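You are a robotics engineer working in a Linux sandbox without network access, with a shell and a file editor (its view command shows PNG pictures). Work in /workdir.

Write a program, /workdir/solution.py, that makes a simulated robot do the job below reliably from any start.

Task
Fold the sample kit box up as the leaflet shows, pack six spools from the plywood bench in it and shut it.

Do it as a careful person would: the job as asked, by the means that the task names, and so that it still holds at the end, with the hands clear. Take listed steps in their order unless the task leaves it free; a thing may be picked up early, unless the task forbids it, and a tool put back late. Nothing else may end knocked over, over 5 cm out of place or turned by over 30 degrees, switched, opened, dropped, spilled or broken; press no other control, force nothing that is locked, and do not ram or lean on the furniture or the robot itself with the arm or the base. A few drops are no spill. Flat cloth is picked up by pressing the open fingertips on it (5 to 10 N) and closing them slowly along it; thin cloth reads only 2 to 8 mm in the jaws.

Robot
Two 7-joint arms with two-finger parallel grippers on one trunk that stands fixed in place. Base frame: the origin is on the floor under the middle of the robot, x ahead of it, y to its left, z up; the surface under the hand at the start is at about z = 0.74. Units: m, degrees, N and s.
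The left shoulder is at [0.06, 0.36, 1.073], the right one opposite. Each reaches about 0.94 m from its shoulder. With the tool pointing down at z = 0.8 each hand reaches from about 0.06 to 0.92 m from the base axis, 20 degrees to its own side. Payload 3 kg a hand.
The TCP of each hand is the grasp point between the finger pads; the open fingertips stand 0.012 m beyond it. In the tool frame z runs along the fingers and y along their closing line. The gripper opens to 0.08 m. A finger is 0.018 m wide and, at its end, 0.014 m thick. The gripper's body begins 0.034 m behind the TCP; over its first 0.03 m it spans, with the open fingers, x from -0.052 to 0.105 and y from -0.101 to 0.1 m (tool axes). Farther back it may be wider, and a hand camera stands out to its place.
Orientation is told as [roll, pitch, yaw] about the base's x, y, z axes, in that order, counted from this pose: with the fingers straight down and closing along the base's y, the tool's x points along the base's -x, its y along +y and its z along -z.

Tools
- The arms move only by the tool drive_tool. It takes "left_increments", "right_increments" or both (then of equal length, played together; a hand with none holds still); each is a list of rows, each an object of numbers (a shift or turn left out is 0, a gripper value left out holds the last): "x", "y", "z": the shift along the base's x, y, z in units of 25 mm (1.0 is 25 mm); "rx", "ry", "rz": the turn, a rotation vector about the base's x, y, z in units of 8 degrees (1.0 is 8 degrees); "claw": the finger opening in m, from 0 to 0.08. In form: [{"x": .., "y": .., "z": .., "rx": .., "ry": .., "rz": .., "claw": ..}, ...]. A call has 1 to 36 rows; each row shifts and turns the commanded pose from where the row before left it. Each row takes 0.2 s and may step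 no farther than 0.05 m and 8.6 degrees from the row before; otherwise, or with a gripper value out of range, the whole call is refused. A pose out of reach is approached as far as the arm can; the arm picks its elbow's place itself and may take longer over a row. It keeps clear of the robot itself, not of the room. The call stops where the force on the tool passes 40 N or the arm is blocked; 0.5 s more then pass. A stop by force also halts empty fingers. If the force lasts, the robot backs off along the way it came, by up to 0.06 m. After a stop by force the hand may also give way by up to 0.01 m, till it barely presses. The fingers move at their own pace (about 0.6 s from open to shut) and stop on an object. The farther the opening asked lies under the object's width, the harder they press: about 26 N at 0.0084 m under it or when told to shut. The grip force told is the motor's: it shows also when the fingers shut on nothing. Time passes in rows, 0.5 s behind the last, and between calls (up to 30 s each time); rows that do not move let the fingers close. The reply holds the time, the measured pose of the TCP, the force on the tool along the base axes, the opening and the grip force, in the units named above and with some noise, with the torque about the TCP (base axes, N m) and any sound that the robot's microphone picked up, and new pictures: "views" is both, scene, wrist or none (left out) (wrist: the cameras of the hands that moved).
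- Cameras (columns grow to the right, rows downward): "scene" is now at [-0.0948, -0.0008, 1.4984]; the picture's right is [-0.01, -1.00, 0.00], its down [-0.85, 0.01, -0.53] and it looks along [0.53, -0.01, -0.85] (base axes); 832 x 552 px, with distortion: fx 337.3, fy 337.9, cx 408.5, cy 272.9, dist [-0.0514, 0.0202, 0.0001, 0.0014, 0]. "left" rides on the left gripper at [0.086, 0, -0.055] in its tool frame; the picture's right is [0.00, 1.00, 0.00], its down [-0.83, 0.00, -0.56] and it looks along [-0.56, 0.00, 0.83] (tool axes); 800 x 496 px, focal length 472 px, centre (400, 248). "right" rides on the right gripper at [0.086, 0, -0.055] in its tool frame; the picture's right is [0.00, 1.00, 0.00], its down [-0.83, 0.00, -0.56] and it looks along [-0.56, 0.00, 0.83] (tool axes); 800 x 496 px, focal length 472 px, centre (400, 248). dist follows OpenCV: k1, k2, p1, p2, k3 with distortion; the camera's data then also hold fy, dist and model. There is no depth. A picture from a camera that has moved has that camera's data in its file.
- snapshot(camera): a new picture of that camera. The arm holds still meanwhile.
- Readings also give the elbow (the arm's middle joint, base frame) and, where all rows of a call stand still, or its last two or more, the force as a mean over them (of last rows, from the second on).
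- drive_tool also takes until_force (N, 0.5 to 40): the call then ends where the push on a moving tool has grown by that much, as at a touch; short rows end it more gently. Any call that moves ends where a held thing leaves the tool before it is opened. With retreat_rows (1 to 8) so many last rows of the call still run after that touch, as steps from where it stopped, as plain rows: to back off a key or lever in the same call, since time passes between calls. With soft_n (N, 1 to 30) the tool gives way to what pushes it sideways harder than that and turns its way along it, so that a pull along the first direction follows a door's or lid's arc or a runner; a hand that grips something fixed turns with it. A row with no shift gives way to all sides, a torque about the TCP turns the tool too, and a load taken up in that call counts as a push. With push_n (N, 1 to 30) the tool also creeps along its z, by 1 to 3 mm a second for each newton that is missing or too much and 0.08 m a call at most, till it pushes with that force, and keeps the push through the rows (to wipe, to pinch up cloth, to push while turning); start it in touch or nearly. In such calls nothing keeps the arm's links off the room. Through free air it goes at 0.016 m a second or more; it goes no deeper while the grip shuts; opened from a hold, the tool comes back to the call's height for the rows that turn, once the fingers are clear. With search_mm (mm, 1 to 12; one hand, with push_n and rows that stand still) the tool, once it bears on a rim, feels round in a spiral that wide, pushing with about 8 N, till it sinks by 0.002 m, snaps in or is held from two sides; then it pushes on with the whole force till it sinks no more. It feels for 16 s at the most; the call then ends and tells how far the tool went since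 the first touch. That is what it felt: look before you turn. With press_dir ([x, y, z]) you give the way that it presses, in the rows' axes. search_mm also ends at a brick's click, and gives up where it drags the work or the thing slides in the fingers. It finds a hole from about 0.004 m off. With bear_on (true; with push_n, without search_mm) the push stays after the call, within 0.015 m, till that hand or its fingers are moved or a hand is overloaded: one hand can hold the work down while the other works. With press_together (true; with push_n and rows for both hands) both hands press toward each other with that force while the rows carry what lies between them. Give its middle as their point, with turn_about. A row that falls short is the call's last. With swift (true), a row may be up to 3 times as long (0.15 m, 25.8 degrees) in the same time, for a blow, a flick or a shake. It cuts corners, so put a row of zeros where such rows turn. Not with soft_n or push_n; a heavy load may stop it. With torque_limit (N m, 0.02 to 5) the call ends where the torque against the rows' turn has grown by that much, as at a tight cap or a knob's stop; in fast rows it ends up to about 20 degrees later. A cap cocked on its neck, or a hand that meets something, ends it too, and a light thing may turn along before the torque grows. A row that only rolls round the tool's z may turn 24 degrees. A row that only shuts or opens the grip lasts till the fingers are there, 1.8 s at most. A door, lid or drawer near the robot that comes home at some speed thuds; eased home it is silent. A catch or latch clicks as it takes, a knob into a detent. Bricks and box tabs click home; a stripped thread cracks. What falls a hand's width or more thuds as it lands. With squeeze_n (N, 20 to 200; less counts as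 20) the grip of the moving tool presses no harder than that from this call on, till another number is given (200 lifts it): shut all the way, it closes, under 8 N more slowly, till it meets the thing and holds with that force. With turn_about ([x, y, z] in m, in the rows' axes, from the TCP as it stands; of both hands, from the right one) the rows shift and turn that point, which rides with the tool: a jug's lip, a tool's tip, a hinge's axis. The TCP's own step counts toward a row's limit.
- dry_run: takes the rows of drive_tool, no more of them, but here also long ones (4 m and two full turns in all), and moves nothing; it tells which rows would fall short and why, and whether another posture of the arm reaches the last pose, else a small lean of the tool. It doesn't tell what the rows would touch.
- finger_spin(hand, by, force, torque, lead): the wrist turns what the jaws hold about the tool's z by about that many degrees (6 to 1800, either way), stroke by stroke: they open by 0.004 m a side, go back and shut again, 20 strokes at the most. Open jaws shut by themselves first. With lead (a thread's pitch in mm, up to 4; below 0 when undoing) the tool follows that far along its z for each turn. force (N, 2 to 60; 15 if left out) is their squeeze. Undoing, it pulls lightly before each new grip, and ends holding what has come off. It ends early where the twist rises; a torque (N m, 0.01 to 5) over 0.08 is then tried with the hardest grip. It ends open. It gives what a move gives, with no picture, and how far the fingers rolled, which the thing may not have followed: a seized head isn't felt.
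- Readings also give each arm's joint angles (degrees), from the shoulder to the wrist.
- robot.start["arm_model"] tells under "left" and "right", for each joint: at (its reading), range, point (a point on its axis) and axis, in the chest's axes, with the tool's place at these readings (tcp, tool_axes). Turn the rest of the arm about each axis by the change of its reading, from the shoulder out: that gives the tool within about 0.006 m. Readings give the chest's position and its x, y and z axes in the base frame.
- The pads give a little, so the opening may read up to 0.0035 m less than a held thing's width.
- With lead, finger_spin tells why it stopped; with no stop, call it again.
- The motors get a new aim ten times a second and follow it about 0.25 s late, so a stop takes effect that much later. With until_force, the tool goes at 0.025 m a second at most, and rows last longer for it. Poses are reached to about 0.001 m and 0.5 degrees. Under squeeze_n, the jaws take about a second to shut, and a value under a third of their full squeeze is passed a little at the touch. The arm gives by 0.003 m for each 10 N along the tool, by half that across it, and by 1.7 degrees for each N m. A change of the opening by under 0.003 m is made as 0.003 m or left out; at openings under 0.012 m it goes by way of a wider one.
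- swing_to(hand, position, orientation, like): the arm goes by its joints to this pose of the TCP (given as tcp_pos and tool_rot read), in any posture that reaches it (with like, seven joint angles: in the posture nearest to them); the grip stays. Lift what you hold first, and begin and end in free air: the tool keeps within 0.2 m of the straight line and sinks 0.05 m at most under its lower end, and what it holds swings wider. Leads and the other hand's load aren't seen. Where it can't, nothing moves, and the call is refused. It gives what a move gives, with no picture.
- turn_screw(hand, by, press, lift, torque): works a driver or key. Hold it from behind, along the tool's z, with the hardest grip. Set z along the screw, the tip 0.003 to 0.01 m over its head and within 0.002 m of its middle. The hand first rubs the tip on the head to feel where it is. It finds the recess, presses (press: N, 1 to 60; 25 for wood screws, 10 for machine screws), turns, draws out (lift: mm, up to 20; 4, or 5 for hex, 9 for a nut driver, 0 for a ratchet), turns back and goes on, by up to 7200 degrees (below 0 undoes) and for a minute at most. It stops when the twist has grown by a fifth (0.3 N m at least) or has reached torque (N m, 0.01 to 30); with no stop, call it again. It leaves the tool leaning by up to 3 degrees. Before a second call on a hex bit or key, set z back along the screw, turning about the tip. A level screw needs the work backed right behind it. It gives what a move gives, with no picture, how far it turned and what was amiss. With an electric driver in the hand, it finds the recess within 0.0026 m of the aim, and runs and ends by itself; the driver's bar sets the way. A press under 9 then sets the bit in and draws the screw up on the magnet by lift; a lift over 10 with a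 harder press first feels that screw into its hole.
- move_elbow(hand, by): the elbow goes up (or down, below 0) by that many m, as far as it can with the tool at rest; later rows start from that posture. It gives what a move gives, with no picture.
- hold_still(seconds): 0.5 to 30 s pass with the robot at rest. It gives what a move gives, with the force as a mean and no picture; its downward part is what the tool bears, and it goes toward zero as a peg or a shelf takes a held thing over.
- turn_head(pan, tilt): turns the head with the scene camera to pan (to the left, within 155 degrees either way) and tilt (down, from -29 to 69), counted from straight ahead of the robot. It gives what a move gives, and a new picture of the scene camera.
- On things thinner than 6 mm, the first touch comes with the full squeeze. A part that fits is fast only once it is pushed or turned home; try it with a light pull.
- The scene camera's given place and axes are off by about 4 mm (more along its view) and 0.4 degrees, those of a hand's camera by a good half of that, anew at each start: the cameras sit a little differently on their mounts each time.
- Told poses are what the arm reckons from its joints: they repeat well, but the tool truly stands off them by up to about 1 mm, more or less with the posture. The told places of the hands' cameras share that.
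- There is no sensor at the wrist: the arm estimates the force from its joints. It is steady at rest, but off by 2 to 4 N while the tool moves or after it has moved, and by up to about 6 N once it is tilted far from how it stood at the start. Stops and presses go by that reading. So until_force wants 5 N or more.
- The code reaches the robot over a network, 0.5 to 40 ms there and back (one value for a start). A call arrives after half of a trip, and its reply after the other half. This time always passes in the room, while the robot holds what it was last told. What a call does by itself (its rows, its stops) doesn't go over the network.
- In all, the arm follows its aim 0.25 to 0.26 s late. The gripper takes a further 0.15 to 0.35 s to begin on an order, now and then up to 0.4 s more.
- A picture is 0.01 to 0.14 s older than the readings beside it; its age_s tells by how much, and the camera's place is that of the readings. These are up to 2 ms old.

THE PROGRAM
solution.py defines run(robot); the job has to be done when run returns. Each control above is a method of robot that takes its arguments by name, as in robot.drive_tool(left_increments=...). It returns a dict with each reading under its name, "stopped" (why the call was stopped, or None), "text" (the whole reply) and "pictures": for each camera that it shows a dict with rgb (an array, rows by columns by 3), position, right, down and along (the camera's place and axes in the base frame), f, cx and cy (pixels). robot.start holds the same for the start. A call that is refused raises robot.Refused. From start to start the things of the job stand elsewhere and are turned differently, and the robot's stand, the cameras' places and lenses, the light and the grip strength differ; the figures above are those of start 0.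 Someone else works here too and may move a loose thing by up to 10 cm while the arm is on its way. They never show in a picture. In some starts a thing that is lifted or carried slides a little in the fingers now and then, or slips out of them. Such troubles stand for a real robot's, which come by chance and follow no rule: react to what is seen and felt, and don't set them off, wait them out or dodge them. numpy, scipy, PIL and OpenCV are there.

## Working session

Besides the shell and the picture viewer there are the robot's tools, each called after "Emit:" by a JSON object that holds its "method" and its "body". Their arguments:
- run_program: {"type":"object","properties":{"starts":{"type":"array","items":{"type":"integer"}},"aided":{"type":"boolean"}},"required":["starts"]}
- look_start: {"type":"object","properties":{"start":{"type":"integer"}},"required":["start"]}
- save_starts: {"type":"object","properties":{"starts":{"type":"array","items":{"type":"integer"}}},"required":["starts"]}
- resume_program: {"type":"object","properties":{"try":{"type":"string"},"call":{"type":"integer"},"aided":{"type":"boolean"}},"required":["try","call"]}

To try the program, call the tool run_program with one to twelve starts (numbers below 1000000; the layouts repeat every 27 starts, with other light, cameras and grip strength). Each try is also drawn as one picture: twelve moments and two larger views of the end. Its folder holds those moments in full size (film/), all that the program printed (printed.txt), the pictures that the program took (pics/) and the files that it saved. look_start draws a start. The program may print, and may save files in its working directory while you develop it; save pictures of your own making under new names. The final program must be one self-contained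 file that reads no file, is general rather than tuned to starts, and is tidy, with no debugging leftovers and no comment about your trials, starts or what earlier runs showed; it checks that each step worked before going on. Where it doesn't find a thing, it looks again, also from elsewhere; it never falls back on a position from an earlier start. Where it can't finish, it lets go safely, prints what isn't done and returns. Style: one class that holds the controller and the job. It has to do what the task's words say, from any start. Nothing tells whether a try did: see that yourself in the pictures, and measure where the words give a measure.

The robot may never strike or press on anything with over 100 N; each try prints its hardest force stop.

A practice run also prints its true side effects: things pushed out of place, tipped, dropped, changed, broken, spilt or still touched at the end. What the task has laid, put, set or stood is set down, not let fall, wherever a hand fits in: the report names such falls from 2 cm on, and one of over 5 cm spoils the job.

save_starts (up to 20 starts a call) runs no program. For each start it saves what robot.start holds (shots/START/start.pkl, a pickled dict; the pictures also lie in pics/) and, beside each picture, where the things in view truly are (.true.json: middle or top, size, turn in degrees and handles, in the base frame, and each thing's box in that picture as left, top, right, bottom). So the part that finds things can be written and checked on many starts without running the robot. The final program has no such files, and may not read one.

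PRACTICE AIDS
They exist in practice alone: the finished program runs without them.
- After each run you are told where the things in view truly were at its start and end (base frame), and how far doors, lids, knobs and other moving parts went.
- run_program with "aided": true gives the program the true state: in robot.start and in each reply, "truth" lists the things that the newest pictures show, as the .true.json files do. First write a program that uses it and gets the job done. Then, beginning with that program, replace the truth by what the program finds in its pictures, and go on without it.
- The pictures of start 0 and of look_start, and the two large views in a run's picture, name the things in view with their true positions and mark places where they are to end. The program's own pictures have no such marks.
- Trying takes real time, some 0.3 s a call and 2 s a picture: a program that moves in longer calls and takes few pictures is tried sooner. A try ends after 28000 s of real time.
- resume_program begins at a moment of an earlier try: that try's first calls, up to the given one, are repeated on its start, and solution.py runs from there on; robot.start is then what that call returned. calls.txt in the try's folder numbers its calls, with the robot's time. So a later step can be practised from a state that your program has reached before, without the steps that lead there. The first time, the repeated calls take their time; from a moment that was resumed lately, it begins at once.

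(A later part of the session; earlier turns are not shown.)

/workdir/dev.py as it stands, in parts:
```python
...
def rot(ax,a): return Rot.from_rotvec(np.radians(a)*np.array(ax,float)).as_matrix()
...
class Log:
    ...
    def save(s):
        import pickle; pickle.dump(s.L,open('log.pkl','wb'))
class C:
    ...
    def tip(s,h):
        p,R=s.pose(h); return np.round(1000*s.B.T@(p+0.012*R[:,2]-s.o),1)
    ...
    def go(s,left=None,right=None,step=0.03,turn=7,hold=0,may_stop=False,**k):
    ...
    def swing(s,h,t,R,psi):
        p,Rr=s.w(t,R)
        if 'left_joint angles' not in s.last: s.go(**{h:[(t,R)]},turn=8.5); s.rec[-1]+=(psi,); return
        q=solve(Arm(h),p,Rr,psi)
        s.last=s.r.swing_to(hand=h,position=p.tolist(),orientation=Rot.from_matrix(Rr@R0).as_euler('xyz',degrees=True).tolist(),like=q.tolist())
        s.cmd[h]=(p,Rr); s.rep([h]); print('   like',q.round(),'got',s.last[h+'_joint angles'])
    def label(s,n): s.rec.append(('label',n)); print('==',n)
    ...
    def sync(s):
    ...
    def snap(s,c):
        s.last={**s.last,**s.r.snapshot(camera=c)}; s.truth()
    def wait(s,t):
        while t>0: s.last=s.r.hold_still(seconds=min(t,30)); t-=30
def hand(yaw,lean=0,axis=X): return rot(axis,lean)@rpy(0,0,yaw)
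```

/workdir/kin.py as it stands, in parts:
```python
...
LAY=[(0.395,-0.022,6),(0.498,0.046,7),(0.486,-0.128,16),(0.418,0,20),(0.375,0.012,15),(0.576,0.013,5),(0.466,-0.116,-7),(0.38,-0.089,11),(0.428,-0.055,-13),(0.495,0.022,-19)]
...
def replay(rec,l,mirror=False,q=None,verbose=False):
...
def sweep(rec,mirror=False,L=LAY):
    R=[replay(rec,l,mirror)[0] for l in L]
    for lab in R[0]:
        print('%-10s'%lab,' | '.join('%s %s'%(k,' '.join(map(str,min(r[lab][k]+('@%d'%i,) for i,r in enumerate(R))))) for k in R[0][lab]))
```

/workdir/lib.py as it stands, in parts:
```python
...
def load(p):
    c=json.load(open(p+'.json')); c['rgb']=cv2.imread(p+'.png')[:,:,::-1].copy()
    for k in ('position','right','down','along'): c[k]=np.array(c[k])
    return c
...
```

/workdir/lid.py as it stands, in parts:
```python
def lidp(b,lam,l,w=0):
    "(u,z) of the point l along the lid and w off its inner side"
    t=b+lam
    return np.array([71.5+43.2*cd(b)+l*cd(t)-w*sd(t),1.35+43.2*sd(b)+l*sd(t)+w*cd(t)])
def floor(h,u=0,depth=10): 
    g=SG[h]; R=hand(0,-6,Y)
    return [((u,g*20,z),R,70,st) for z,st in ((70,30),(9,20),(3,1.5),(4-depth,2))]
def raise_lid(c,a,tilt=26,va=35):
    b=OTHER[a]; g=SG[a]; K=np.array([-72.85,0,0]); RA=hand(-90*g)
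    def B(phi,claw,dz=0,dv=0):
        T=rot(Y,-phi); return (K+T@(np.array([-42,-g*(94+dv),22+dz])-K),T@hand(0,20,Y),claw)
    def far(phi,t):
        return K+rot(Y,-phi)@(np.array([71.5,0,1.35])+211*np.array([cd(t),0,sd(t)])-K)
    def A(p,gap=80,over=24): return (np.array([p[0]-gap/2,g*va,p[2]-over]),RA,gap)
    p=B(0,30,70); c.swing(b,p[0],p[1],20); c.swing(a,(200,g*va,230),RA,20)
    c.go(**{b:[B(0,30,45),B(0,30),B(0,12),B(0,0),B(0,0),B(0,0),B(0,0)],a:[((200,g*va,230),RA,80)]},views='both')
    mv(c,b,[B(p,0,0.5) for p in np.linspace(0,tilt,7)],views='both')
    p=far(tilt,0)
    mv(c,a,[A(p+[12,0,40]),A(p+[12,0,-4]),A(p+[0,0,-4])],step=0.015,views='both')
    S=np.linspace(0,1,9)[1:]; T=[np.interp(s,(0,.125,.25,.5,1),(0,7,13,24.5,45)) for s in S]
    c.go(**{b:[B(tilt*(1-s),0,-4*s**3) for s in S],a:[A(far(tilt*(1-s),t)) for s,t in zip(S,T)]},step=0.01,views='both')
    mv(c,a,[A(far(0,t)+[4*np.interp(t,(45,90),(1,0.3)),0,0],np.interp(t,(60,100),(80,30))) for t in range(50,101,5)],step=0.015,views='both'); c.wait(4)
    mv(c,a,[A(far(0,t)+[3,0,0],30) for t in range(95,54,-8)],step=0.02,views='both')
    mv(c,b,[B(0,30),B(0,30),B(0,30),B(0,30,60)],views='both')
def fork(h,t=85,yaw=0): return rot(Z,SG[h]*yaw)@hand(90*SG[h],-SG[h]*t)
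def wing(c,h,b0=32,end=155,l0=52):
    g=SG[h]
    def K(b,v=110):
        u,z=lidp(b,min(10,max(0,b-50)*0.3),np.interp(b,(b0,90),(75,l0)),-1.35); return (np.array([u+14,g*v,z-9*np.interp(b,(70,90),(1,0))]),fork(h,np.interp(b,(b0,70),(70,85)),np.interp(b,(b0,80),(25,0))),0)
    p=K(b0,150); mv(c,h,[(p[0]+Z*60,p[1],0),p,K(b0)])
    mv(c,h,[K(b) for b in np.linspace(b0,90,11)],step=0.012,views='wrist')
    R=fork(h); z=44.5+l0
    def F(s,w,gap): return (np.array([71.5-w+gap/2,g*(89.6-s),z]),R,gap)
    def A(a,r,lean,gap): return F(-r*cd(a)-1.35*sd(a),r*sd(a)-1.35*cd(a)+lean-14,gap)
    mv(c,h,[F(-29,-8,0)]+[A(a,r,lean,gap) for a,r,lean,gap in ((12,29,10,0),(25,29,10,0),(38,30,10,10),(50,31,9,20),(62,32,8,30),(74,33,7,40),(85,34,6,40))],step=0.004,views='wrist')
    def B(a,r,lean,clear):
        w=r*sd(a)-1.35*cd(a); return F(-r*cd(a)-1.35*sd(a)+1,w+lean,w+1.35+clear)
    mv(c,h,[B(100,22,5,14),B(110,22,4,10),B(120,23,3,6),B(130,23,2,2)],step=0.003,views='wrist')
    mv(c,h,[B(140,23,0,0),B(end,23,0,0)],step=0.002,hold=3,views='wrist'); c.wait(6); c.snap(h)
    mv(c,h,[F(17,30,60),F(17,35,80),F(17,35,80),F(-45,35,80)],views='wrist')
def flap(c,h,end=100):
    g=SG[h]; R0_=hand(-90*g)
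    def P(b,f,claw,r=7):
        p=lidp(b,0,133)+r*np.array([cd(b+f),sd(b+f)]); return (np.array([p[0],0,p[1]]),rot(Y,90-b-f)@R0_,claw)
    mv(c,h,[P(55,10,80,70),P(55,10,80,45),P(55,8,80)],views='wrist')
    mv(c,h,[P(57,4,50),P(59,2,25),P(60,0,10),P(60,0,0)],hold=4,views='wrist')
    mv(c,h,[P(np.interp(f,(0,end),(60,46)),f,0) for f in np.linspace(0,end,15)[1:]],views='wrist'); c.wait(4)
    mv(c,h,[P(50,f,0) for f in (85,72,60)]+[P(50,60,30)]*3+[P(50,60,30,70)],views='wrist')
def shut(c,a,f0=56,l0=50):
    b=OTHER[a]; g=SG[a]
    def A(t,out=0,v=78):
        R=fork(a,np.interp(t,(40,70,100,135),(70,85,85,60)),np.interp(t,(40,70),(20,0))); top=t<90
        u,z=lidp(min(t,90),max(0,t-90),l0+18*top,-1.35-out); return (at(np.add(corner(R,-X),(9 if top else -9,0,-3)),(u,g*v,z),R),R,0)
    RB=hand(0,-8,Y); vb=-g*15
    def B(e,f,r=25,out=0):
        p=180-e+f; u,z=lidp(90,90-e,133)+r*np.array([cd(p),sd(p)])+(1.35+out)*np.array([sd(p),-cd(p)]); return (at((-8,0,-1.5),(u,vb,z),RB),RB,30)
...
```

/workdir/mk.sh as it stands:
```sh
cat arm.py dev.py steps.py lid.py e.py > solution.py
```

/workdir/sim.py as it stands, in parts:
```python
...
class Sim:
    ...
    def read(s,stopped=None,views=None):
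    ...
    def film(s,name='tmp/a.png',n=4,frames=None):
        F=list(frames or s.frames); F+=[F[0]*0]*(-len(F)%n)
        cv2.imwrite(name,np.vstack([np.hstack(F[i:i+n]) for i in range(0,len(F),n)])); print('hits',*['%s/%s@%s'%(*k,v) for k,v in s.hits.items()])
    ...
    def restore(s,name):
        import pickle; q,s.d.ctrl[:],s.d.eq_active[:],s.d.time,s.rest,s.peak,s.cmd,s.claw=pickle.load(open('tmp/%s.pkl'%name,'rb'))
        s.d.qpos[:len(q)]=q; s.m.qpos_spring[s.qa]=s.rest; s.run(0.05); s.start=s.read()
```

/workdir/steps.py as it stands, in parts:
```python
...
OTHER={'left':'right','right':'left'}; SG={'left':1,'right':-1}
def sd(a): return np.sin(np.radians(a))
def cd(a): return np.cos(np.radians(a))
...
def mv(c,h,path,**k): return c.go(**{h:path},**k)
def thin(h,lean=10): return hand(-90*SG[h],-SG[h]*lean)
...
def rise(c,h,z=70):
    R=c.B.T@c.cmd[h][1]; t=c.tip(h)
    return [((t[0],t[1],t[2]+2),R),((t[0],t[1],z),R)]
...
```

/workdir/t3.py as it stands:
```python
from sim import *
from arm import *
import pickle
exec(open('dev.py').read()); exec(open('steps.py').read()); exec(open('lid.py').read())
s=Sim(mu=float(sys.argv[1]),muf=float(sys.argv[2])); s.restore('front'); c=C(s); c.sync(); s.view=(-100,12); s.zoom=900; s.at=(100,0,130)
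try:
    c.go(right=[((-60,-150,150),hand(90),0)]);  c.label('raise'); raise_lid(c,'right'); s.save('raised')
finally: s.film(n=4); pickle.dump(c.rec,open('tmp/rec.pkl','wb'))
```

View /workdir/tmp/a.png

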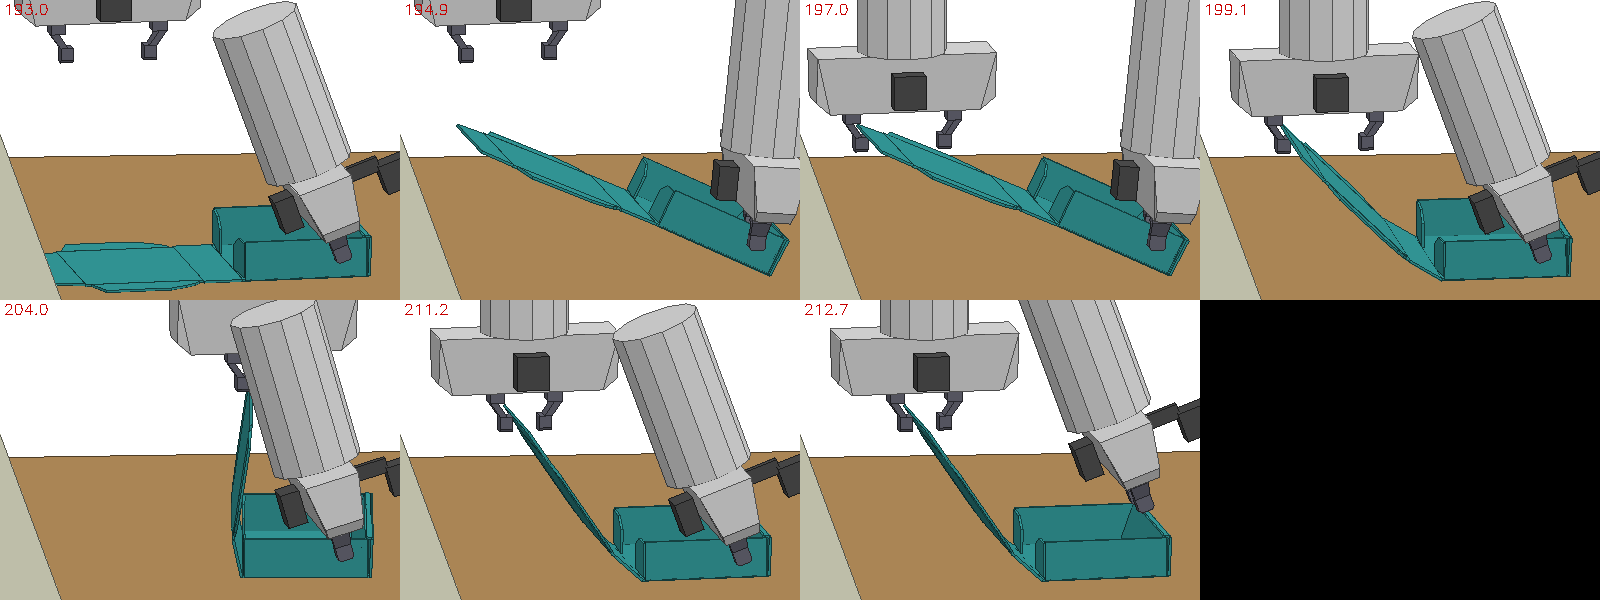

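```bash
cd /workdir && python3 - <<'E'
s=open('/workdir/lid.py').read()
s=s.replace("RA=hand(-90*g)\n    def B","RA=thin(a,10)\n    def B").replace("np.array([-42,-g*(94+dv),22+dz])-K),T@hand(0,20,Y),claw)","np.array([-68.3,-g*25,20+dz])-K),T@thin(b,15),claw)").replace("va=35","va=25").replace("tilt=26","tilt=24")
s=s.replace("c.swing(b,p[0],p[1],20); c.swing(a,(200,g*va,230),RA,20)","c.swing(b,p[0],p[1],30); c.swing(a,(200,g*va,230),RA,30)")
open('/workdir/lid.py','w').write(s)
E
python3 t3.py 0.5 1.0 | cut -c1-200; cat > k3.py <<'E'
from kin import *
import sys
rec=pickle.load(open('tmp/rec.pkl','rb')); rec=rec[[e[0] for e in rec].index('label'):]
I=[i for i,e in enumerate(rec) if len(e)>2]
for ps in eval(sys.argv[1]):
    r=list(rec)
    for i,p in zip(I,ps): r[i]=r[i][:2]+(p,)
    r.insert(I[-1]+1,('label','work'))
    print(ps)
    for j,l in enumerate(LAY):
        o=[]
        for m in (False,True):
            x=replay(r,l,m)[0]['work']; o.append('%4d %-11s own %3d lim %3d %s leaf %3d'%(x['arms'][0],'/'.join(x['arms'][1:]),x['own'][0],*x['lim'],x['leaf'][0]))
        print('  ',j,' || '.join(o))
E
python3 k3.py "[(30,30),(60,30)]"
```

```text
t186.9 r tip[ -60. -150.  150.] F[ 0.  -0.1 -0. ] o0.0  
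== raise
t189.8 l tip[-68.3  25.   90. ] F[-0.1  0.  -0. ] o30.0  
t192.3 r tip[200. -25. 230.] F[0.1 0.1 0. ] o0.0  
t194.4 l tip[-68.3  25.   20.1] F[-0.   0.   0.2] o7.9 r tip[200. -25. 230.] F[ 0. -0.  0.] o80.0  
    BOX [0.3948, -0.0199, 0.7414] -83.44 t0.0, FW=88.9, IN=89.3, TOP=91.8, lbe=87.6, lfe=89.5, ls=92.2, rbe=87.4, rfe=89.5, rs=91.7
t196.3 l tip[-77.1  25.   20.4] F[-0.  -0.  -0.5] o8.2  
    BOX [0.3877, -0.0208, 0.7697] -83.57 t22.7, BW=-1.2, FW=88.7, IN=88.8, LID=-0.8, TOP=91.5, lbe=87.7, lfe=89.4, ls=92.2, rbe=87.4, rfe=89.4, rs=91.7
t198.6 r tip[213.2 -25.3 119.1] F[ 9.7 -1.2  3.8] o80.6  
    BOX [0.3857, -0.021, 0.7683] -83.72 t22.2, FLAP=-0.8, FW=88.8, IN=89.1, TOP=91.0, lbe=87.6, lfe=89.5, ls=92.2, rbe=87.4, rfe=89.4, rs=91.6
t200.9 l tip[-68.9  25.6  19.9] F[-3.   3.1 11. ] o7.9 r tip[181.1 -24.8 126.6] F[2.1 0.9 0.2] o80.1  
    BOX [0.3939, -0.02, 0.7414] -83.63 t0.1, BW=14.5, FLAP=3.5, FW=89.3, IN=89.0, LID=35.0, TOP=91.9, lbe=87.4, lfe=89.5, ls=92.2, rbe=87.1, rfe=89.5, rs=91.5
t205.8 r tip[ 21.3 -25.  185.4] F[1.2 0.2 0.8] o30.2  
    BOX [0.3947, -0.0203, 0.7413] -83.49 t0.1, BW=66.8, FLAP=2.0, FW=88.9, IN=89.2, LID=43.5, TOP=91.9, lbe=88.8, lfe=89.5, ls=92.2, rbe=88.8, rfe=89.5, rs=92.2
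t213.0 r tip[180.6 -25.  150.2] F[ 0.2 -0.  -0.1] o30.0  
    BOX [0.3947, -0.0205, 0.7413] -83.51 t0.0, BW=36.8, FW=89.0, IN=89.3, LID=21.3, TOP=91.8, lbe=88.6, lfe=89.5, ls=92.2, rbe=88.6, rfe=89.5, rs=92.2
t214.5 l tip[-68.3  25.   80. ] F[ 0. -0.  0.] o30.0  
    BOX [0.3925, -0.0206, 0.7413] -83.44 t0.0, BW=36.4, FW=88.0, IN=81.4, LID=21.2, TOP=83.2, lbe=88.6, lfe=89.4, ls=92.1, rbe=88.7, rfe=89.4, rs=92.1
hits
(30, 30)
   0   51 l7/hand     own 110 lim  26 l4 leaf  33 ||   51 hand/l7     own  77 lim  18 r4 leaf  41
   1   51 l7/hand     own 136 lim  29 l4 leaf  33 ||   51 hand/l7     own 184 lim  28 r6 leaf  42
   2   51 l7/hand     own 211 lim  37 r4 leaf  39 ||   51 hand/l7     own  94 lim  -8 r6 leaf  59
   3   51 l7/hand     own 117 lim  28 l4 leaf  41 ||   51 hand/l7     own 117 lim   0 r6 leaf  67
   4   51 l7/hand     own  85 lim  22 l4 leaf  38 ||   51 hand/l7     own  91 lim  20 r4 leaf  57
   5   28 l6/cam      own 207 lim -16 l6 leaf  43 ||   51 hand/l7     own 219 lim   5 r6 leaf  39
   6   51 l7/hand     own 170 lim  30 r4 leaf  42 ||   51 hand/l7     own  75 lim  18 r4 leaf  33
   7   51 l7/hand     own 135 lim  22 r4 leaf  36 ||   53 hand/l7     own  29 lim   9 r4 leaf  50
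   8   51 l7/hand     own 153 lim  27 l6 leaf  54 ||   51 hand/l7     own  84 lim  22 r4 leaf  37
   9   51 l7/hand     own 152 lim  -3 l6 leaf  65 ||   51 hand/l7     own 172 lim  39 r4 leaf  41
(60, 30)
   0   51 l7/hand     own 109 lim  26 l4 leaf  33 ||   51 hand/l7     own  78 lim  19 r4 leaf  41
   1   51 l7/hand     own 131 lim  30 l4 leaf  33 ||   51 hand/l7     own 177 lim  31 r2 leaf  42
   2   51 l7/hand     own 211 lim  29 l2 leaf  39 ||   51 hand/l7     own 100 lim  23 r4 leaf  59
   3   51 l7/hand     own 114 lim  29 l4 leaf  41 ||   51 hand/l7     own 109 lim  25 r4 leaf  67
   4   51 l7/hand     own  81 lim  22 l4 leaf  38 ||   51 hand/l7     own  88 lim  21 r4 leaf  57
   5   51 l7/hand     own 194 lim  13 r4 leaf  43 ||   51 hand/l7     own 206 lim  30 r2 leaf  39
   6   51 l7/hand     own 170 lim  30 l2 leaf  42 ||   51 hand/l7     own  76 lim  19 r4 leaf  33
   7   51 l7/hand     own 135 lim  22 r4 leaf  36 ||   51 hand/l7     own  30 lim  10 r4 leaf  50
   8   51 l7/hand     own 144 lim  28 r4 leaf  54 ||   51 hand/l7     own  83 lim  21 r4 leaf  37
   9   51 l7/hand     own 149 lim  33 l2 leaf  65 ||   51 hand/l7     own 166 lim  31 r2 leaf  41
```

```bash
cd /workdir && cp lid.py old_lid.py && python3 - <<'E'
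s=open('/workdir/lid.py').read()
a=s.index('def raise_lid'); b=s.index('def flap')
s=s[:a]+'''def fork(h,t=85,yaw=0): return rot(Z,SG[h]*yaw)@hand(90*SG[h],-SG[h]*t)
def behind(h,b,v=110,l0=52):
    u,z=lidp(b,np.interp(b,(30,90),(5,8)),np.interp(b,(40,90),(66,l0)),-1.35)
    return (np.array([u+14,SG[h]*v,z-9*np.interp(b,(70,90),(1,0))]),fork(h,np.interp(b,(40,70),(72,85)),np.interp(b,(40,80),(22,0))),0)
def raise_lid(c,a,tilt=23):
    b=OTHER[a]; g=SG[a]; K=np.array([-72.85,0,0])
    def B(phi,claw,dz=0):
        T=rot(Y,-phi); return (K+T@(np.array([-68.3,-g*10,20+dz])-K),T@thin(b,10),claw)
    p=B(0,30,70); q=behind(a,46,165); c.swing(b,p[0],p[1],60); c.swing(a,q[0]+Z*70,q[1],15)
    c.go(**{b:[B(0,30,45),B(0,30),B(0,16),B(0,0),B(0,0),B(0,0),B(0,0)],a:[q]},views='both')
    mv(c,b,[B(p,0,0.5) for p in np.linspace(0,tilt,7)],views='both')
    mv(c,a,[behind(a,46)],views='both')
    S=np.linspace(0,1,9)[1:]
    c.go(**{b:[B(tilt*(1-s),0,-7*s**4) for s in S],a:[behind(a,46+4*s) for s in S]},step=0.01,views='both')
def catch(c,h,b0=38):
    p=behind(h,b0,160); c.swing(h,p[0]+Z*70,p[1],15); c.go(**{h:[p,behind(h,b0)],OTHER[h]:floor(OTHER[h],-18)},views='both')
def wing(c,h,b0=50,end=155,l0=52):
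    g=SG[h]
    mv(c,h,[behind(h,b) for b in np.linspace(b0,90,9)],step=0.012,views='both')
    R=fork(h); z=44.5+l0
    def F(s,w,gap): return (np.array([71.5-w+gap/2,g*(89.6-s),z]),R,gap)
    def A(a,r,lean,gap): return F(-r*cd(a)-1.35*sd(a),r*sd(a)-1.35*cd(a)+lean-14,gap)
    mv(c,h,[F(-29,-8,0)]+[A(a,r,lean,gap) for a,r,lean,gap in ((12,29,10,0),(25,29,10,0),(38,30,10,10),(50,31,9,20),(62,32,8,30),(74,33,7,40),(85,34,6,40))],step=0.004,views='both')
    def B(a,r,lean,clear):
        w=r*sd(a)-1.35*cd(a); return F(-r*cd(a)-1.35*sd(a)+1,w+lean,w+1.35+clear)
    mv(c,h,[B(100,22,5,14),B(110,22,4,10),B(120,23,3,6),B(130,23,2,2)],step=0.003,views='both')
    mv(c,h,[B(140,23,0,0),B(end,23,0,0)],step=0.002,hold=3,views='both'); c.wait(6); c.snap('scene')
    mv(c,h,[F(17,30,60),F(17,35,80),F(17,35,80),F(-45,35,80)],views='both')
def let_go(c,h,claw=30,z=100):
    t=c.tip(h); R=c.B.T@c.cmd[h][1]; mv(c,h,[(t,R,None),(t,R,claw),(t,R,claw),(t,R,claw),((t[0],t[1],z),R,claw)],views='both')
'''+s[b:]
open('/workdir/lid.py','w').write(s)
E
cat > t3.py <<'E'
from sim import *
from arm import *
import pickle
exec(open('dev.py').read()); exec(open('steps.py').read()); exec(open('lid.py').read())
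s=Sim(mu=float(sys.argv[1]),muf=float(sys.argv[2])); s.restore('front'); c=C(s); c.sync(); s.view=(-150,25); s.zoom=900; s.at=(80,0,100)
try:
    c.go(right=[((-60,-150,150),hand(90),0)]);  c.label('raise'); raise_lid(c,'right'); wing(c,'right'); let_go(c,'left'); s.save('wing1')
    c.label('swap'); c.go(left=[((-40,160,130),thin('left'),0)],right=[((60,-180,170),fork('right'),70)]); c.sync(); p=floor('right',-18)[0]; c.swing('right',np.add(p[0],(0,0,60)),p[1],20); catch(c,'left'); wing(c,'left',38); s.save('wings')
finally: s.film(n=5); pickle.dump(c.rec,open('tmp/rec.pkl','wb'))
E
python3 t3.py 0.5 1.0 | cut -c1-200 | sed 's/FW=.*TOP=[0-9.]*,\? *\(lbe\)/\1/; s/[lr]fe=[0-9.]*, //g';  python3 -c "
from kin import *
rec=pickle.load(open('tmp/rec.pkl','rb')); sweep(rec); sweep(rec,True)"
```

```text
t186.9 r tip[ -60. -150.  150.] F[ 0.  -0.1 -0. ] o0.0  
== raise
t189.8 l tip[-68.3  10.   90. ] F[-0.1  0.  -0. ] o30.0  
t194.3 r tip[ 156.3 -165.   143.1] F[ 0.1 -0.  -0. ] o0.0  
t196.8 l tip[-68.3  10.   20.1] F[-0.   0.1  0.2] o7.9 r tip[ 156.3 -165.    73.1] F[ 0. -0. -0.] o0.0  
    BOX [0.3948, -0.02, 0.7414] -83.48 t0.0, lbe=87.5, ls=92.2, rbe=87.3, rs=91.8
t198.7 l tip[-76.7  10.   20.5] F[-0.  -0.  -0.5] o8.2  
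    BOX [0.3882, -0.0208, 0.7685] -83.56 t21.7, BW=-1.1, lbe=87.5, ls=92.2, rbe=87.3, rs=91.8
t199.6 r tip[ 156.4 -110.1   73. ] F[ 0.1 -0.3 -0.3] o0.0  
    BOX [0.3882, -0.0206, 0.7696] -83.36 t22.5, lbe=87.5, ls=92.2, rbe=87.3, rlw=0.7, rs=91.8
t201.7 l tip[-69.5   8.5  20.7] F[-6.7 -7.7 21.7] o10.7 r tip[ 150.1 -109.9   75.9] F[ 1.7  0.5 -3.3] o-0.1  
    BOX [0.3973, -0.0199, 0.7576] -82.44 t13.3, BW=24.1, lbe=87.3, ls=91.8, rbe=87.4, rlw=9.0, rs=92.2
t204.0 r tip[  80.5 -110.4   95.7] F[ 4.1 -1.8 -1.4] o-0.3  
    BOX [0.3978, -0.0207, 0.7537] -84.05 t10.1, BW=82.9, lbe=89.2, ls=92.2, rbe=89.3, rlw=7.2, rs=92.0
t207.7 r tip[ 66.4 -95.2  96. ] F[ 3.8 -6.4 -1.4] o39.4  
    BOX [0.3981, -0.0203, 0.7555] -84.3 t11.6, BW=88.4, lbe=89.4, ls=92.2, rbe=89.4, rlw=81.9, rs=92.2
t210.0 r tip[ 62.8 -77.4  96.4] F[  4.7 -12.6  -0.4] o21.1  
    BOX [0.398, -0.011, 0.7564] -78.54 t12.4, BW=90.6, lbe=89.8, ls=92.2, rbe=89.8, rlw=95.0, rs=92.2
t212.1 r tip[ 67.5 -70.6  96.7] F[  4.2 -11.5   0.5] o12.3  
    BOX [0.3997, -0.0078, 0.7562] -75.25 t12.2, BW=88.2, lbe=89.3, ls=91.4, rbe=89.4, rlw=98.6, rs=92.3
    BOX [0.3997, -0.0078, 0.7563] -75.03 t12.3, BW=88.6, lbe=89.4, ls=91.3, rbe=89.4, rlw=98.9, rs=92.3
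t220.1 r tip[  76.5 -134.6   96.5] F[ 0.  0. -0.] o80.0  
    BOX [0.3954, -0.0158, 0.7412] -80.01 t0.1, BW=48.4, lbe=89.2, ls=91.2, rbe=89.1, rlw=57.7, rs=91.9
t222.0 l tip[-67.9  10.1 100. ] F[ 0. -0.  0.] o30.0  
    BOX [0.3934, -0.0198, 0.7413] -83.23 t0.0, BW=48.8, lbe=89.1, ls=91.1, rbe=89.1, rlw=57.6, rs=91.8
== swap
t223.7 l tip[-40. 160. 130.] F[ 0.   0.1 -0. ] o0.0 r tip[  60. -180.  170.] F[-0.  0.  0.] o70.0  
t227.2 r tip[-18. -20. 130.] F[-0.1  0.1 -0. ] o70.0  
t231.7 l tip[168.4 160.  133.3] F[ 0.1  0.  -0. ] o0.0  
t235.4 l tip[168.4 110.   63.3] F[ 0.  0. -0.] o0.0 r tip[-18. -20.   3.] F[ 0.1 -0.  25.3] o70.0  
    BOX [0.3926, -0.022, 0.7412] -83.8 t0.0, BW=49.1, lbe=89.4, ls=91.1, rbe=89.4, rlw=57.7, rs=91.8
t237.9 l tip[ 80.1 110.1  95.5] F[ 2.4  0.4 -2. ] o-0.2  
    BOX [0.3925, -0.0219, 0.7412] -83.73 t0.1, BW=89.8, lbe=89.4, llw=5.2, ls=91.1, rbe=89.4, rlw=57.7, rs=91.8
t241.6 l tip[66.3 94.9 96.2] F[ 3.2  4.8 -0.9] o39.5  
    BOX [0.393, -0.0221, 0.7412] -84.32 t0.1, BW=90.8, lbe=90.1, llw=77.0, ls=91.2, rbe=90.1, rlw=57.7, rs=91.9
t243.9 l tip[62.2 77.2 97.4] F[ 1.7 11.9  2.4] o21.6  
    BOX [0.3934, -0.023, 0.7412] -84.57 t0.1, BW=89.3, lbe=89.4, llw=123.1, ls=91.2, rbe=89.4, rlw=57.5, rs=91.9
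t246.0 l tip[67.3 71.  98. ] F[ 3.  13.4  4.1] o14.2  
    BOX [0.3948, -0.0231, 0.7412] -85.26 t0.1, BW=88.8, lbe=89.4, llw=142.5, ls=91.3, rbe=89.4, rlw=57.5, rs=91.9
    BOX [0.3947, -0.023, 0.7412] -85.27 t0.1, BW=88.7, lbe=89.4, llw=143.0, ls=91.3, rbe=89.4, rlw=57.5, rs=91.9
t254.0 l tip[ 76.5 134.6  96.5] F[ 0. -0. -0.] o80.0  
    BOX [0.3948, -0.0221, 0.7412] -85.16 t0.0, BW=49.7, lbe=89.3, llw=86.1, ls=91.3, rbe=89.4, rlw=57.5, rs=91.9
hits
-          arms 192 plate l7 @9 | own 114 plate l2 r @7 | lim 2 r4 @7 | leaf 166 r @4
raise      arms 44 l7 plate @2 | own 94 plate l2 l @4 | lim 2 r4 @7 | leaf 18 r @3
swap       arms 51 l7 hand @8 | own -18 plate l2 l @4 | lim 4 l4 @4 | leaf 15 l @9
-          arms 154 l7 plate @2 | own 110 cap l2 l @4 | lim 2 l4 @4 | leaf 144 r @4
raise      arms 60 plate l7 @9 | own 36 plate l2 r @7 | lim 2 l4 @4 | leaf 22 l @9
swap       arms 49 hand l7 @7 | own 9 plate l2 r @8 | lim -3 l7 @4 | leaf 12 r @3
```

View /workdir/tmp/a.png

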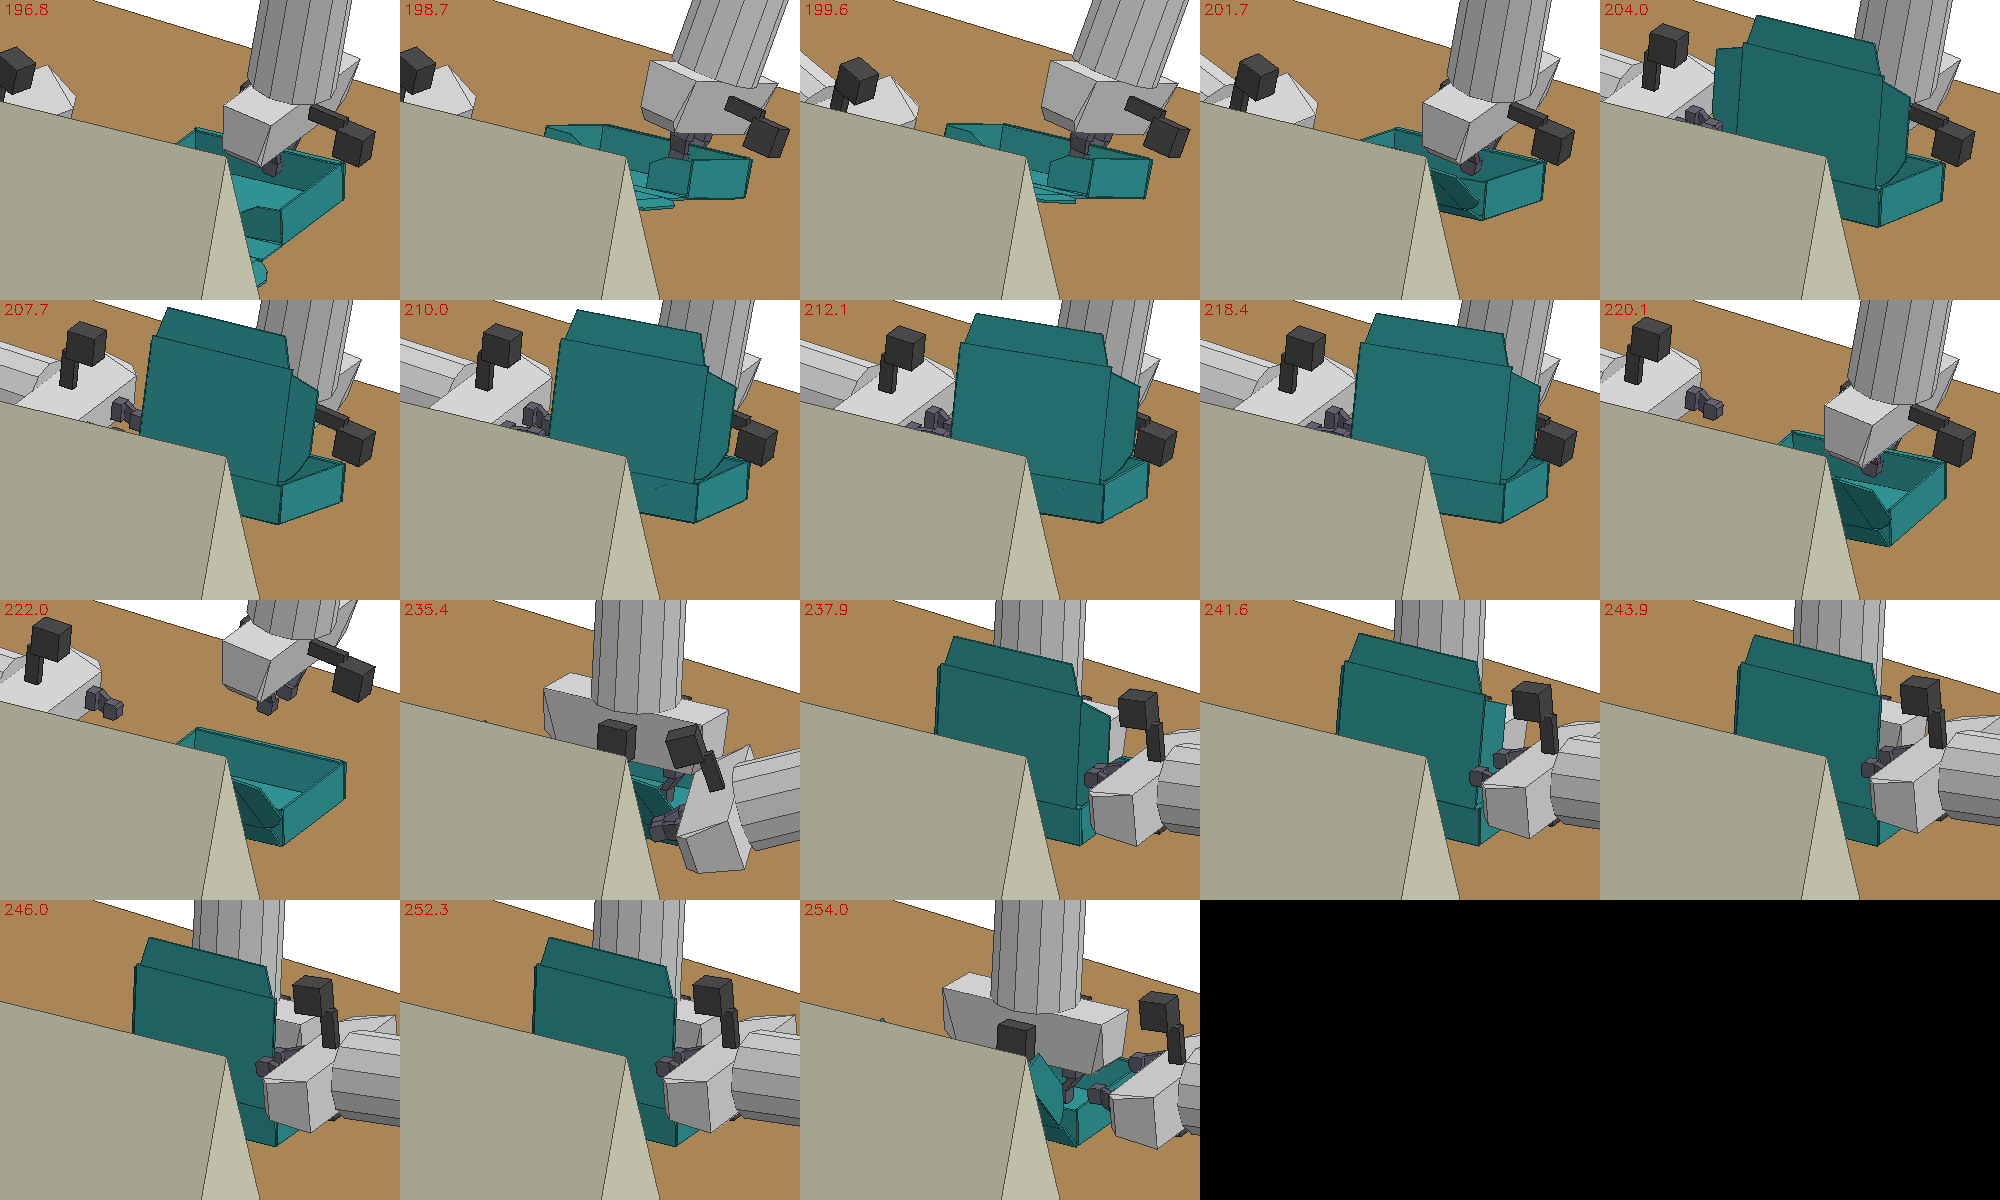

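```bash
cd /workdir && python3 - <<'E'
s=open('/workdir/lid.py').read()
s=s.replace("""    c.go(**{b:[B(tilt*(1-s),0,-7*s**4) for s in S],a:[behind(a,46+4*s) for s in S]},step=0.01,views='both')
""","""    c.go(**{b:[B(tilt*(1-s),0,-3*s**4) for s in S],a:[behind(a,46+4*s) for s in S]},step=0.01,views='both')
    mv(c,a,[behind(a,t) for t in np.linspace(50,94,9)],step=0.012,views='both'); c.wait(3)
    mv(c,a,[behind(a,t) for t in np.linspace(90,38,6)],step=0.02,views='both')
    mv(c,b,[B(0,0),B(0,30),B(0,30),B(0,30),B(0,30,70)],views='both')
""")
s=s.replace("def catch(c,h,b0=38):\n    p=behind(h,b0,160); c.swing(h,p[0]+Z*70,p[1],15); c.go(**{h:[p,behind(h,b0)],OTHER[h]:floor(OTHER[h],-18)},views='both')","""def catch(c,h,b0=38):
    p=floor(OTHER[h],-12)[0]; c.swing(OTHER[h],np.add(p[0],(0,0,40)),p[1],20); c.sync()
    p=behind(h,b0,160); path=[behind(h,b0)]
    if c.cmd[h][1][2,2]<-0.6: c.swing(h,p[0]+Z*70,p[1],15); path=[p]+path
    c.go(**{h:path,OTHER[h]:floor(OTHER[h],-12)},views='both')""").replace("def wing(c,h,b0=50,","def wing(c,h,b0=38,")
open('/workdir/lid.py','w').write(s)
E
cat > flow.py <<'E'
def lid_up(c,a):
    b=OTHER[a]; g=SG[a]
    c.label('raise'); raise_lid(c,a); c.label('wing1'); catch(c,a); wing(c,a)
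def wing2(c,a):
    b=OTHER[a]; g=SG[a]
    c.label('swap'); c.go(**{b:rise(c,b,100)+[((70,-g*200,190),hand(0),0)],a:[((60,g*190,170),fork(a),70)]},views='both'); c.sync(); c.label('wing2'); catch(c,b); wing(c,b)
E
cat > t3.py <<'E'
from sim import *
from arm import *
import pickle
for f in 'dev steps lid flow'.split(): exec(open(f+'.py').read())
s=Sim(mu=float(sys.argv[1]),muf=float(sys.argv[2])); s.restore('front'); c=C(s); c.sync(); s.view=(-50,25); s.zoom=900; s.at=(80,0,100)
try:
    c.go(right=[((60,-180,150),hand(90),0)]); lid_up(c,'right'); wing2(c,'right'); s.save('wings')
finally: s.film(n=5); pickle.dump(c.rec,open('tmp/rec.pkl','wb'))
E
cat > f.sh <<'E'
cut -c1-220 | sed 's/FW=[0-9.]*, //; s/IN=[0-9.]*, //; s/TOP=[0-9.]*, //; s/[lr]fe=[0-9.]*, //g'
E
python3 t3.py 0.5 1.0 | sh f.sh | grep -v '^t';  python3 -c "
from kin import *
rec=pickle.load(open('tmp/rec.pkl','rb')); sweep(rec); sweep(rec,True); sweep(rec,L=LAY[:1])"
```

```text
== raise
    BOX [0.3948, -0.02, 0.7414] -83.46 t0.0, lbe=87.5, ls=92.2, rbe=87.3, rs=91.8
    BOX [0.3882, -0.0208, 0.7685] -83.55 t21.7, BW=-1.2, LID=-0.8, lbe=87.5, ls=92.2, rbe=87.3, rs=91.8
    BOX [0.3883, -0.0206, 0.7696] -83.38 t22.5, lbe=87.5, ls=92.2, rbe=87.3, rlw=0.9, rs=91.8
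    BOX [0.3979, -0.0194, 0.7576] -82.54 t13.2, BW=24.5, LID=6.7, lbe=87.5, ls=91.9, rbe=87.3, rlw=8.8, rs=92.1
    BOX [0.3967, -0.0217, 0.7535] -84.99 t9.9, BW=86.8, LID=4.5, lbe=89.3, ls=91.7, rbe=89.3, rlw=7.3, rs=92.2
    BOX [0.3961, -0.018, 0.7422] -82.22 t0.8, BW=46.9, lbe=89.2, ls=92.1, rbe=89.2, rs=92.2
    BOX [0.3929, -0.0182, 0.7413] -81.98 t0.0, BW=47.1, lbe=89.2, ls=92.0, rbe=89.2, rs=92.1
== wing1
    BOX [0.3921, -0.015, 0.7412] -80.79 t0.0, BW=46.9, lbe=89.2, ls=92.0, rbe=89.3, rs=92.1
    BOX [0.3919, -0.015, 0.7412] -80.88 t0.1, BW=90.1, LID=6.4, lbe=89.5, ls=91.9, rbe=89.5, rlw=6.4, rs=92.1
    BOX [0.3925, -0.0148, 0.7412] -80.21 t0.0, BW=90.7, LID=8.3, lbe=89.9, ls=91.9, rbe=89.9, rlw=75.7, rs=92.1
    BOX [0.3938, -0.014, 0.7412] -79.44 t0.0, BW=89.0, LID=8.1, lbe=89.4, ls=92.0, rbe=89.4, rlw=114.3, rs=92.1
    BOX [0.3952, -0.0118, 0.7412] -77.41 t0.1, BW=90.9, LID=4.8, lbe=90.1, ls=92.0, rbe=90.1, rlw=121.5, rs=91.9
    BOX [0.3942, -0.0107, 0.7412] -76.57 t0.0, BW=91.0, LID=5.6, lbe=90.7, ls=92.2, rbe=90.1, rlw=123.2, rs=91.4
    BOX [0.3946, -0.0117, 0.7412] -76.55 t0.0, BW=50.3, lbe=89.3, ls=92.2, rbe=89.3, rlw=73.8, rs=91.4
== swap
    BOX [0.3947, -0.0118, 0.7413] -76.55 t0.0, BW=49.3, lbe=89.2, ls=92.2, rbe=89.2, rlw=73.8, rs=91.4
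== wing2
    BOX [0.3947, -0.0134, 0.7412] -77.07 t0.0, BW=50.1, lbe=88.8, ls=92.2, rbe=88.9, rlw=73.8, rs=91.4
    BOX [0.3945, -0.0133, 0.7412] -76.99 t0.1, BW=90.2, LID=5.6, lbe=89.6, llw=5.1, ls=92.2, rbe=89.6, rlw=73.8, rs=91.4
    BOX [0.3952, -0.0134, 0.7412] -77.49 t0.1, BW=90.8, LID=9.3, lbe=90.1, llw=78.2, ls=92.2, rbe=90.1, rlw=73.9, rs=91.5
    BOX [0.3954, -0.0145, 0.7412] -77.49 t0.1, BW=89.5, LID=8.0, lbe=89.4, llw=126.1, ls=92.1, rbe=89.4, rlw=73.7, rs=91.7
    BOX [0.3962, -0.0146, 0.7412] -77.83 t0.1, BW=88.0, LID=5.4, lbe=89.4, llw=144.0, ls=92.1, rbe=89.4, rlw=73.6, rs=91.6
    BOX [0.3962, -0.0148, 0.7412] -77.91 t0.1, BW=88.0, LID=5.5, lbe=89.4, llw=144.6, ls=92.0, rbe=89.4, rlw=73.6, rs=91.7
    BOX [0.3961, -0.0139, 0.7412] -77.8 t0.0, BW=50.0, lbe=89.2, llw=87.2, ls=92.0, rbe=89.3, rlw=73.6, rs=91.7
hits left_body/right_body@185.8
-          arms 199 hand cap @1 | own 189 plate l2 r @8 | lim 19 r4 @8 | leaf 144 r @4
raise      arms 65 l7 plate @2 | own 97 plate l2 l @4 | lim 19 r4 @8 | leaf 18 r @3
wing1      arms 94 hand l7 @0 | own 99 plate l2 l @4 | lim -2 l7 @4 | leaf 28 r @3
swap       arms 175 hand l7 @0 | own 84 plate l2 l @4 | lim -2 l7 @4 | leaf 88 r @3
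wing2      arms 83 plate l7 @9 | own 75 plate l2 r @7 | lim 9 r7 @8 | leaf 15 l @9
-          arms 190 l7 hand @6 | own 158 plate l2 l @4 | lim 11 l4 @4 | leaf 144 r @4
raise      arms 75 plate l7 @9 | own 38 plate l2 r @7 | lim 11 l4 @4 | leaf 22 l @9
wing1      arms 94 l7 hand @0 | own 41 plate l2 r @7 | lim 9 r7 @8 | leaf 30 l @9
swap       arms 175 l7 hand @0 | own 77 plate l2 r @7 | lim 9 l4 @4 | leaf 91 l @9
wing2      arms 75 l7 plate @2 | own 96 l6 l2 l @4 | lim -2 l7 @4 | leaf 12 r @3
-          arms 259 plate plate @0 | own 215 plate l2 r @0 | lim 26 r4 @0 | leaf 166 r @0
raise      arms 93 l7 plate @0 | own 124 plate l2 l @0 | lim 26 r4 @0 | leaf 62 r @0
wing1      arms 94 hand l7 @0 | own 128 plate l2 l @0 | lim 11 l7 @0 | leaf 62 r @0
swap       arms 175 hand l7 @0 | own 136 plate l2 l @0 | lim 12 l7 @0 | leaf 131 r @0
wing2      arms 94 l7 hand @0 | own 128 plate l2 r @0 | lim 22 r7 @0 | leaf 103 l @0
```

```bash
cd /workdir && python3 t3.py 0.5 1.0 | sh f.sh | sed -n '/== wing1/,/== swap/p'
```

```text
== wing1
t214.4 l tip[-12.  20. 110.] F[ 0. -0.  0.] o30.0  
t217.9 l tip[-12.  20.   3.] F[ 0.1  0.  25.3] o70.0 r tip[ 168.4 -110.    63.3] F[ 0.  -0.1 -0.2] o-0.0  
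    BOX [0.3921, -0.015, 0.7412] -80.79 t0.0, BW=46.9, lbe=89.2, ls=92.0, rbe=89.3, rs=92.1
t220.4 r tip[  80.2 -110.1   95.4] F[ 2.9 -0.5 -2.2] o-0.2  
    BOX [0.3919, -0.015, 0.7412] -80.88 t0.1, BW=90.1, LID=6.4, lbe=89.5, ls=91.9, rbe=89.5, rlw=6.4, rs=92.1
t224.1 r tip[ 66.1 -94.8  96.6] F[ 2.4 -4.4  0.2] o39.6  
    BOX [0.3925, -0.0148, 0.7412] -80.21 t0.0, BW=90.7, LID=8.3, lbe=89.9, ls=91.9, rbe=89.9, rlw=75.7, rs=92.1
t226.4 r tip[ 62.3 -76.7  97.5] F[ 2.1 -9.   2.8] o22.0  
    BOX [0.3938, -0.014, 0.7412] -79.44 t0.0, BW=89.0, LID=8.1, lbe=89.4, ls=92.0, rbe=89.4, rlw=114.3, rs=92.1
t228.5 r tip[ 68.4 -71.9  97.7] F[  8.1 -17.4   3.3] o17.9  
    BOX [0.3952, -0.0118, 0.7412] -77.41 t0.1, BW=90.9, LID=4.8, lbe=90.1, ls=92.0, rbe=90.1, rlw=121.5, rs=91.9
    BOX [0.3942, -0.0107, 0.7412] -76.57 t0.0, BW=91.0, LID=5.6, lbe=90.7, ls=92.2, rbe=90.1, rlw=123.2, rs=91.4
t236.5 r tip[  76.5 -134.6   96.5] F[-0.  0. -0.] o80.0  
    BOX [0.3946, -0.0117, 0.7412] -76.55 t0.0, BW=50.3, lbe=89.3, ls=92.2, rbe=89.3, rlw=73.8, rs=91.4
== swap
```

```bash
cd /workdir && echo 'cat arm.py dev.py steps.py lid.py flow.py e.py | sed "s/views=.both./views=V/g" > solution.py' > mk.sh && cat > e.py <<'E'
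V='wrist'
def run(robot):
    c=C(robot,(0.4022,-0.0238),5.3)
    try:
        c.go(right=[((60,-200,160),hand(90),0)]); lid_up(c,'right')
    except Abort: print('abort')
E
python3 - <<'E'
s=open('/workdir/lid.py').read()
s=s.replace("p[1],20); c.sync()","p[1],20); c.snap('scene'); c.sync()")
open('/workdir/lid.py','w').write(s)
E
sh mk.sh
```

```text
(no output)
```

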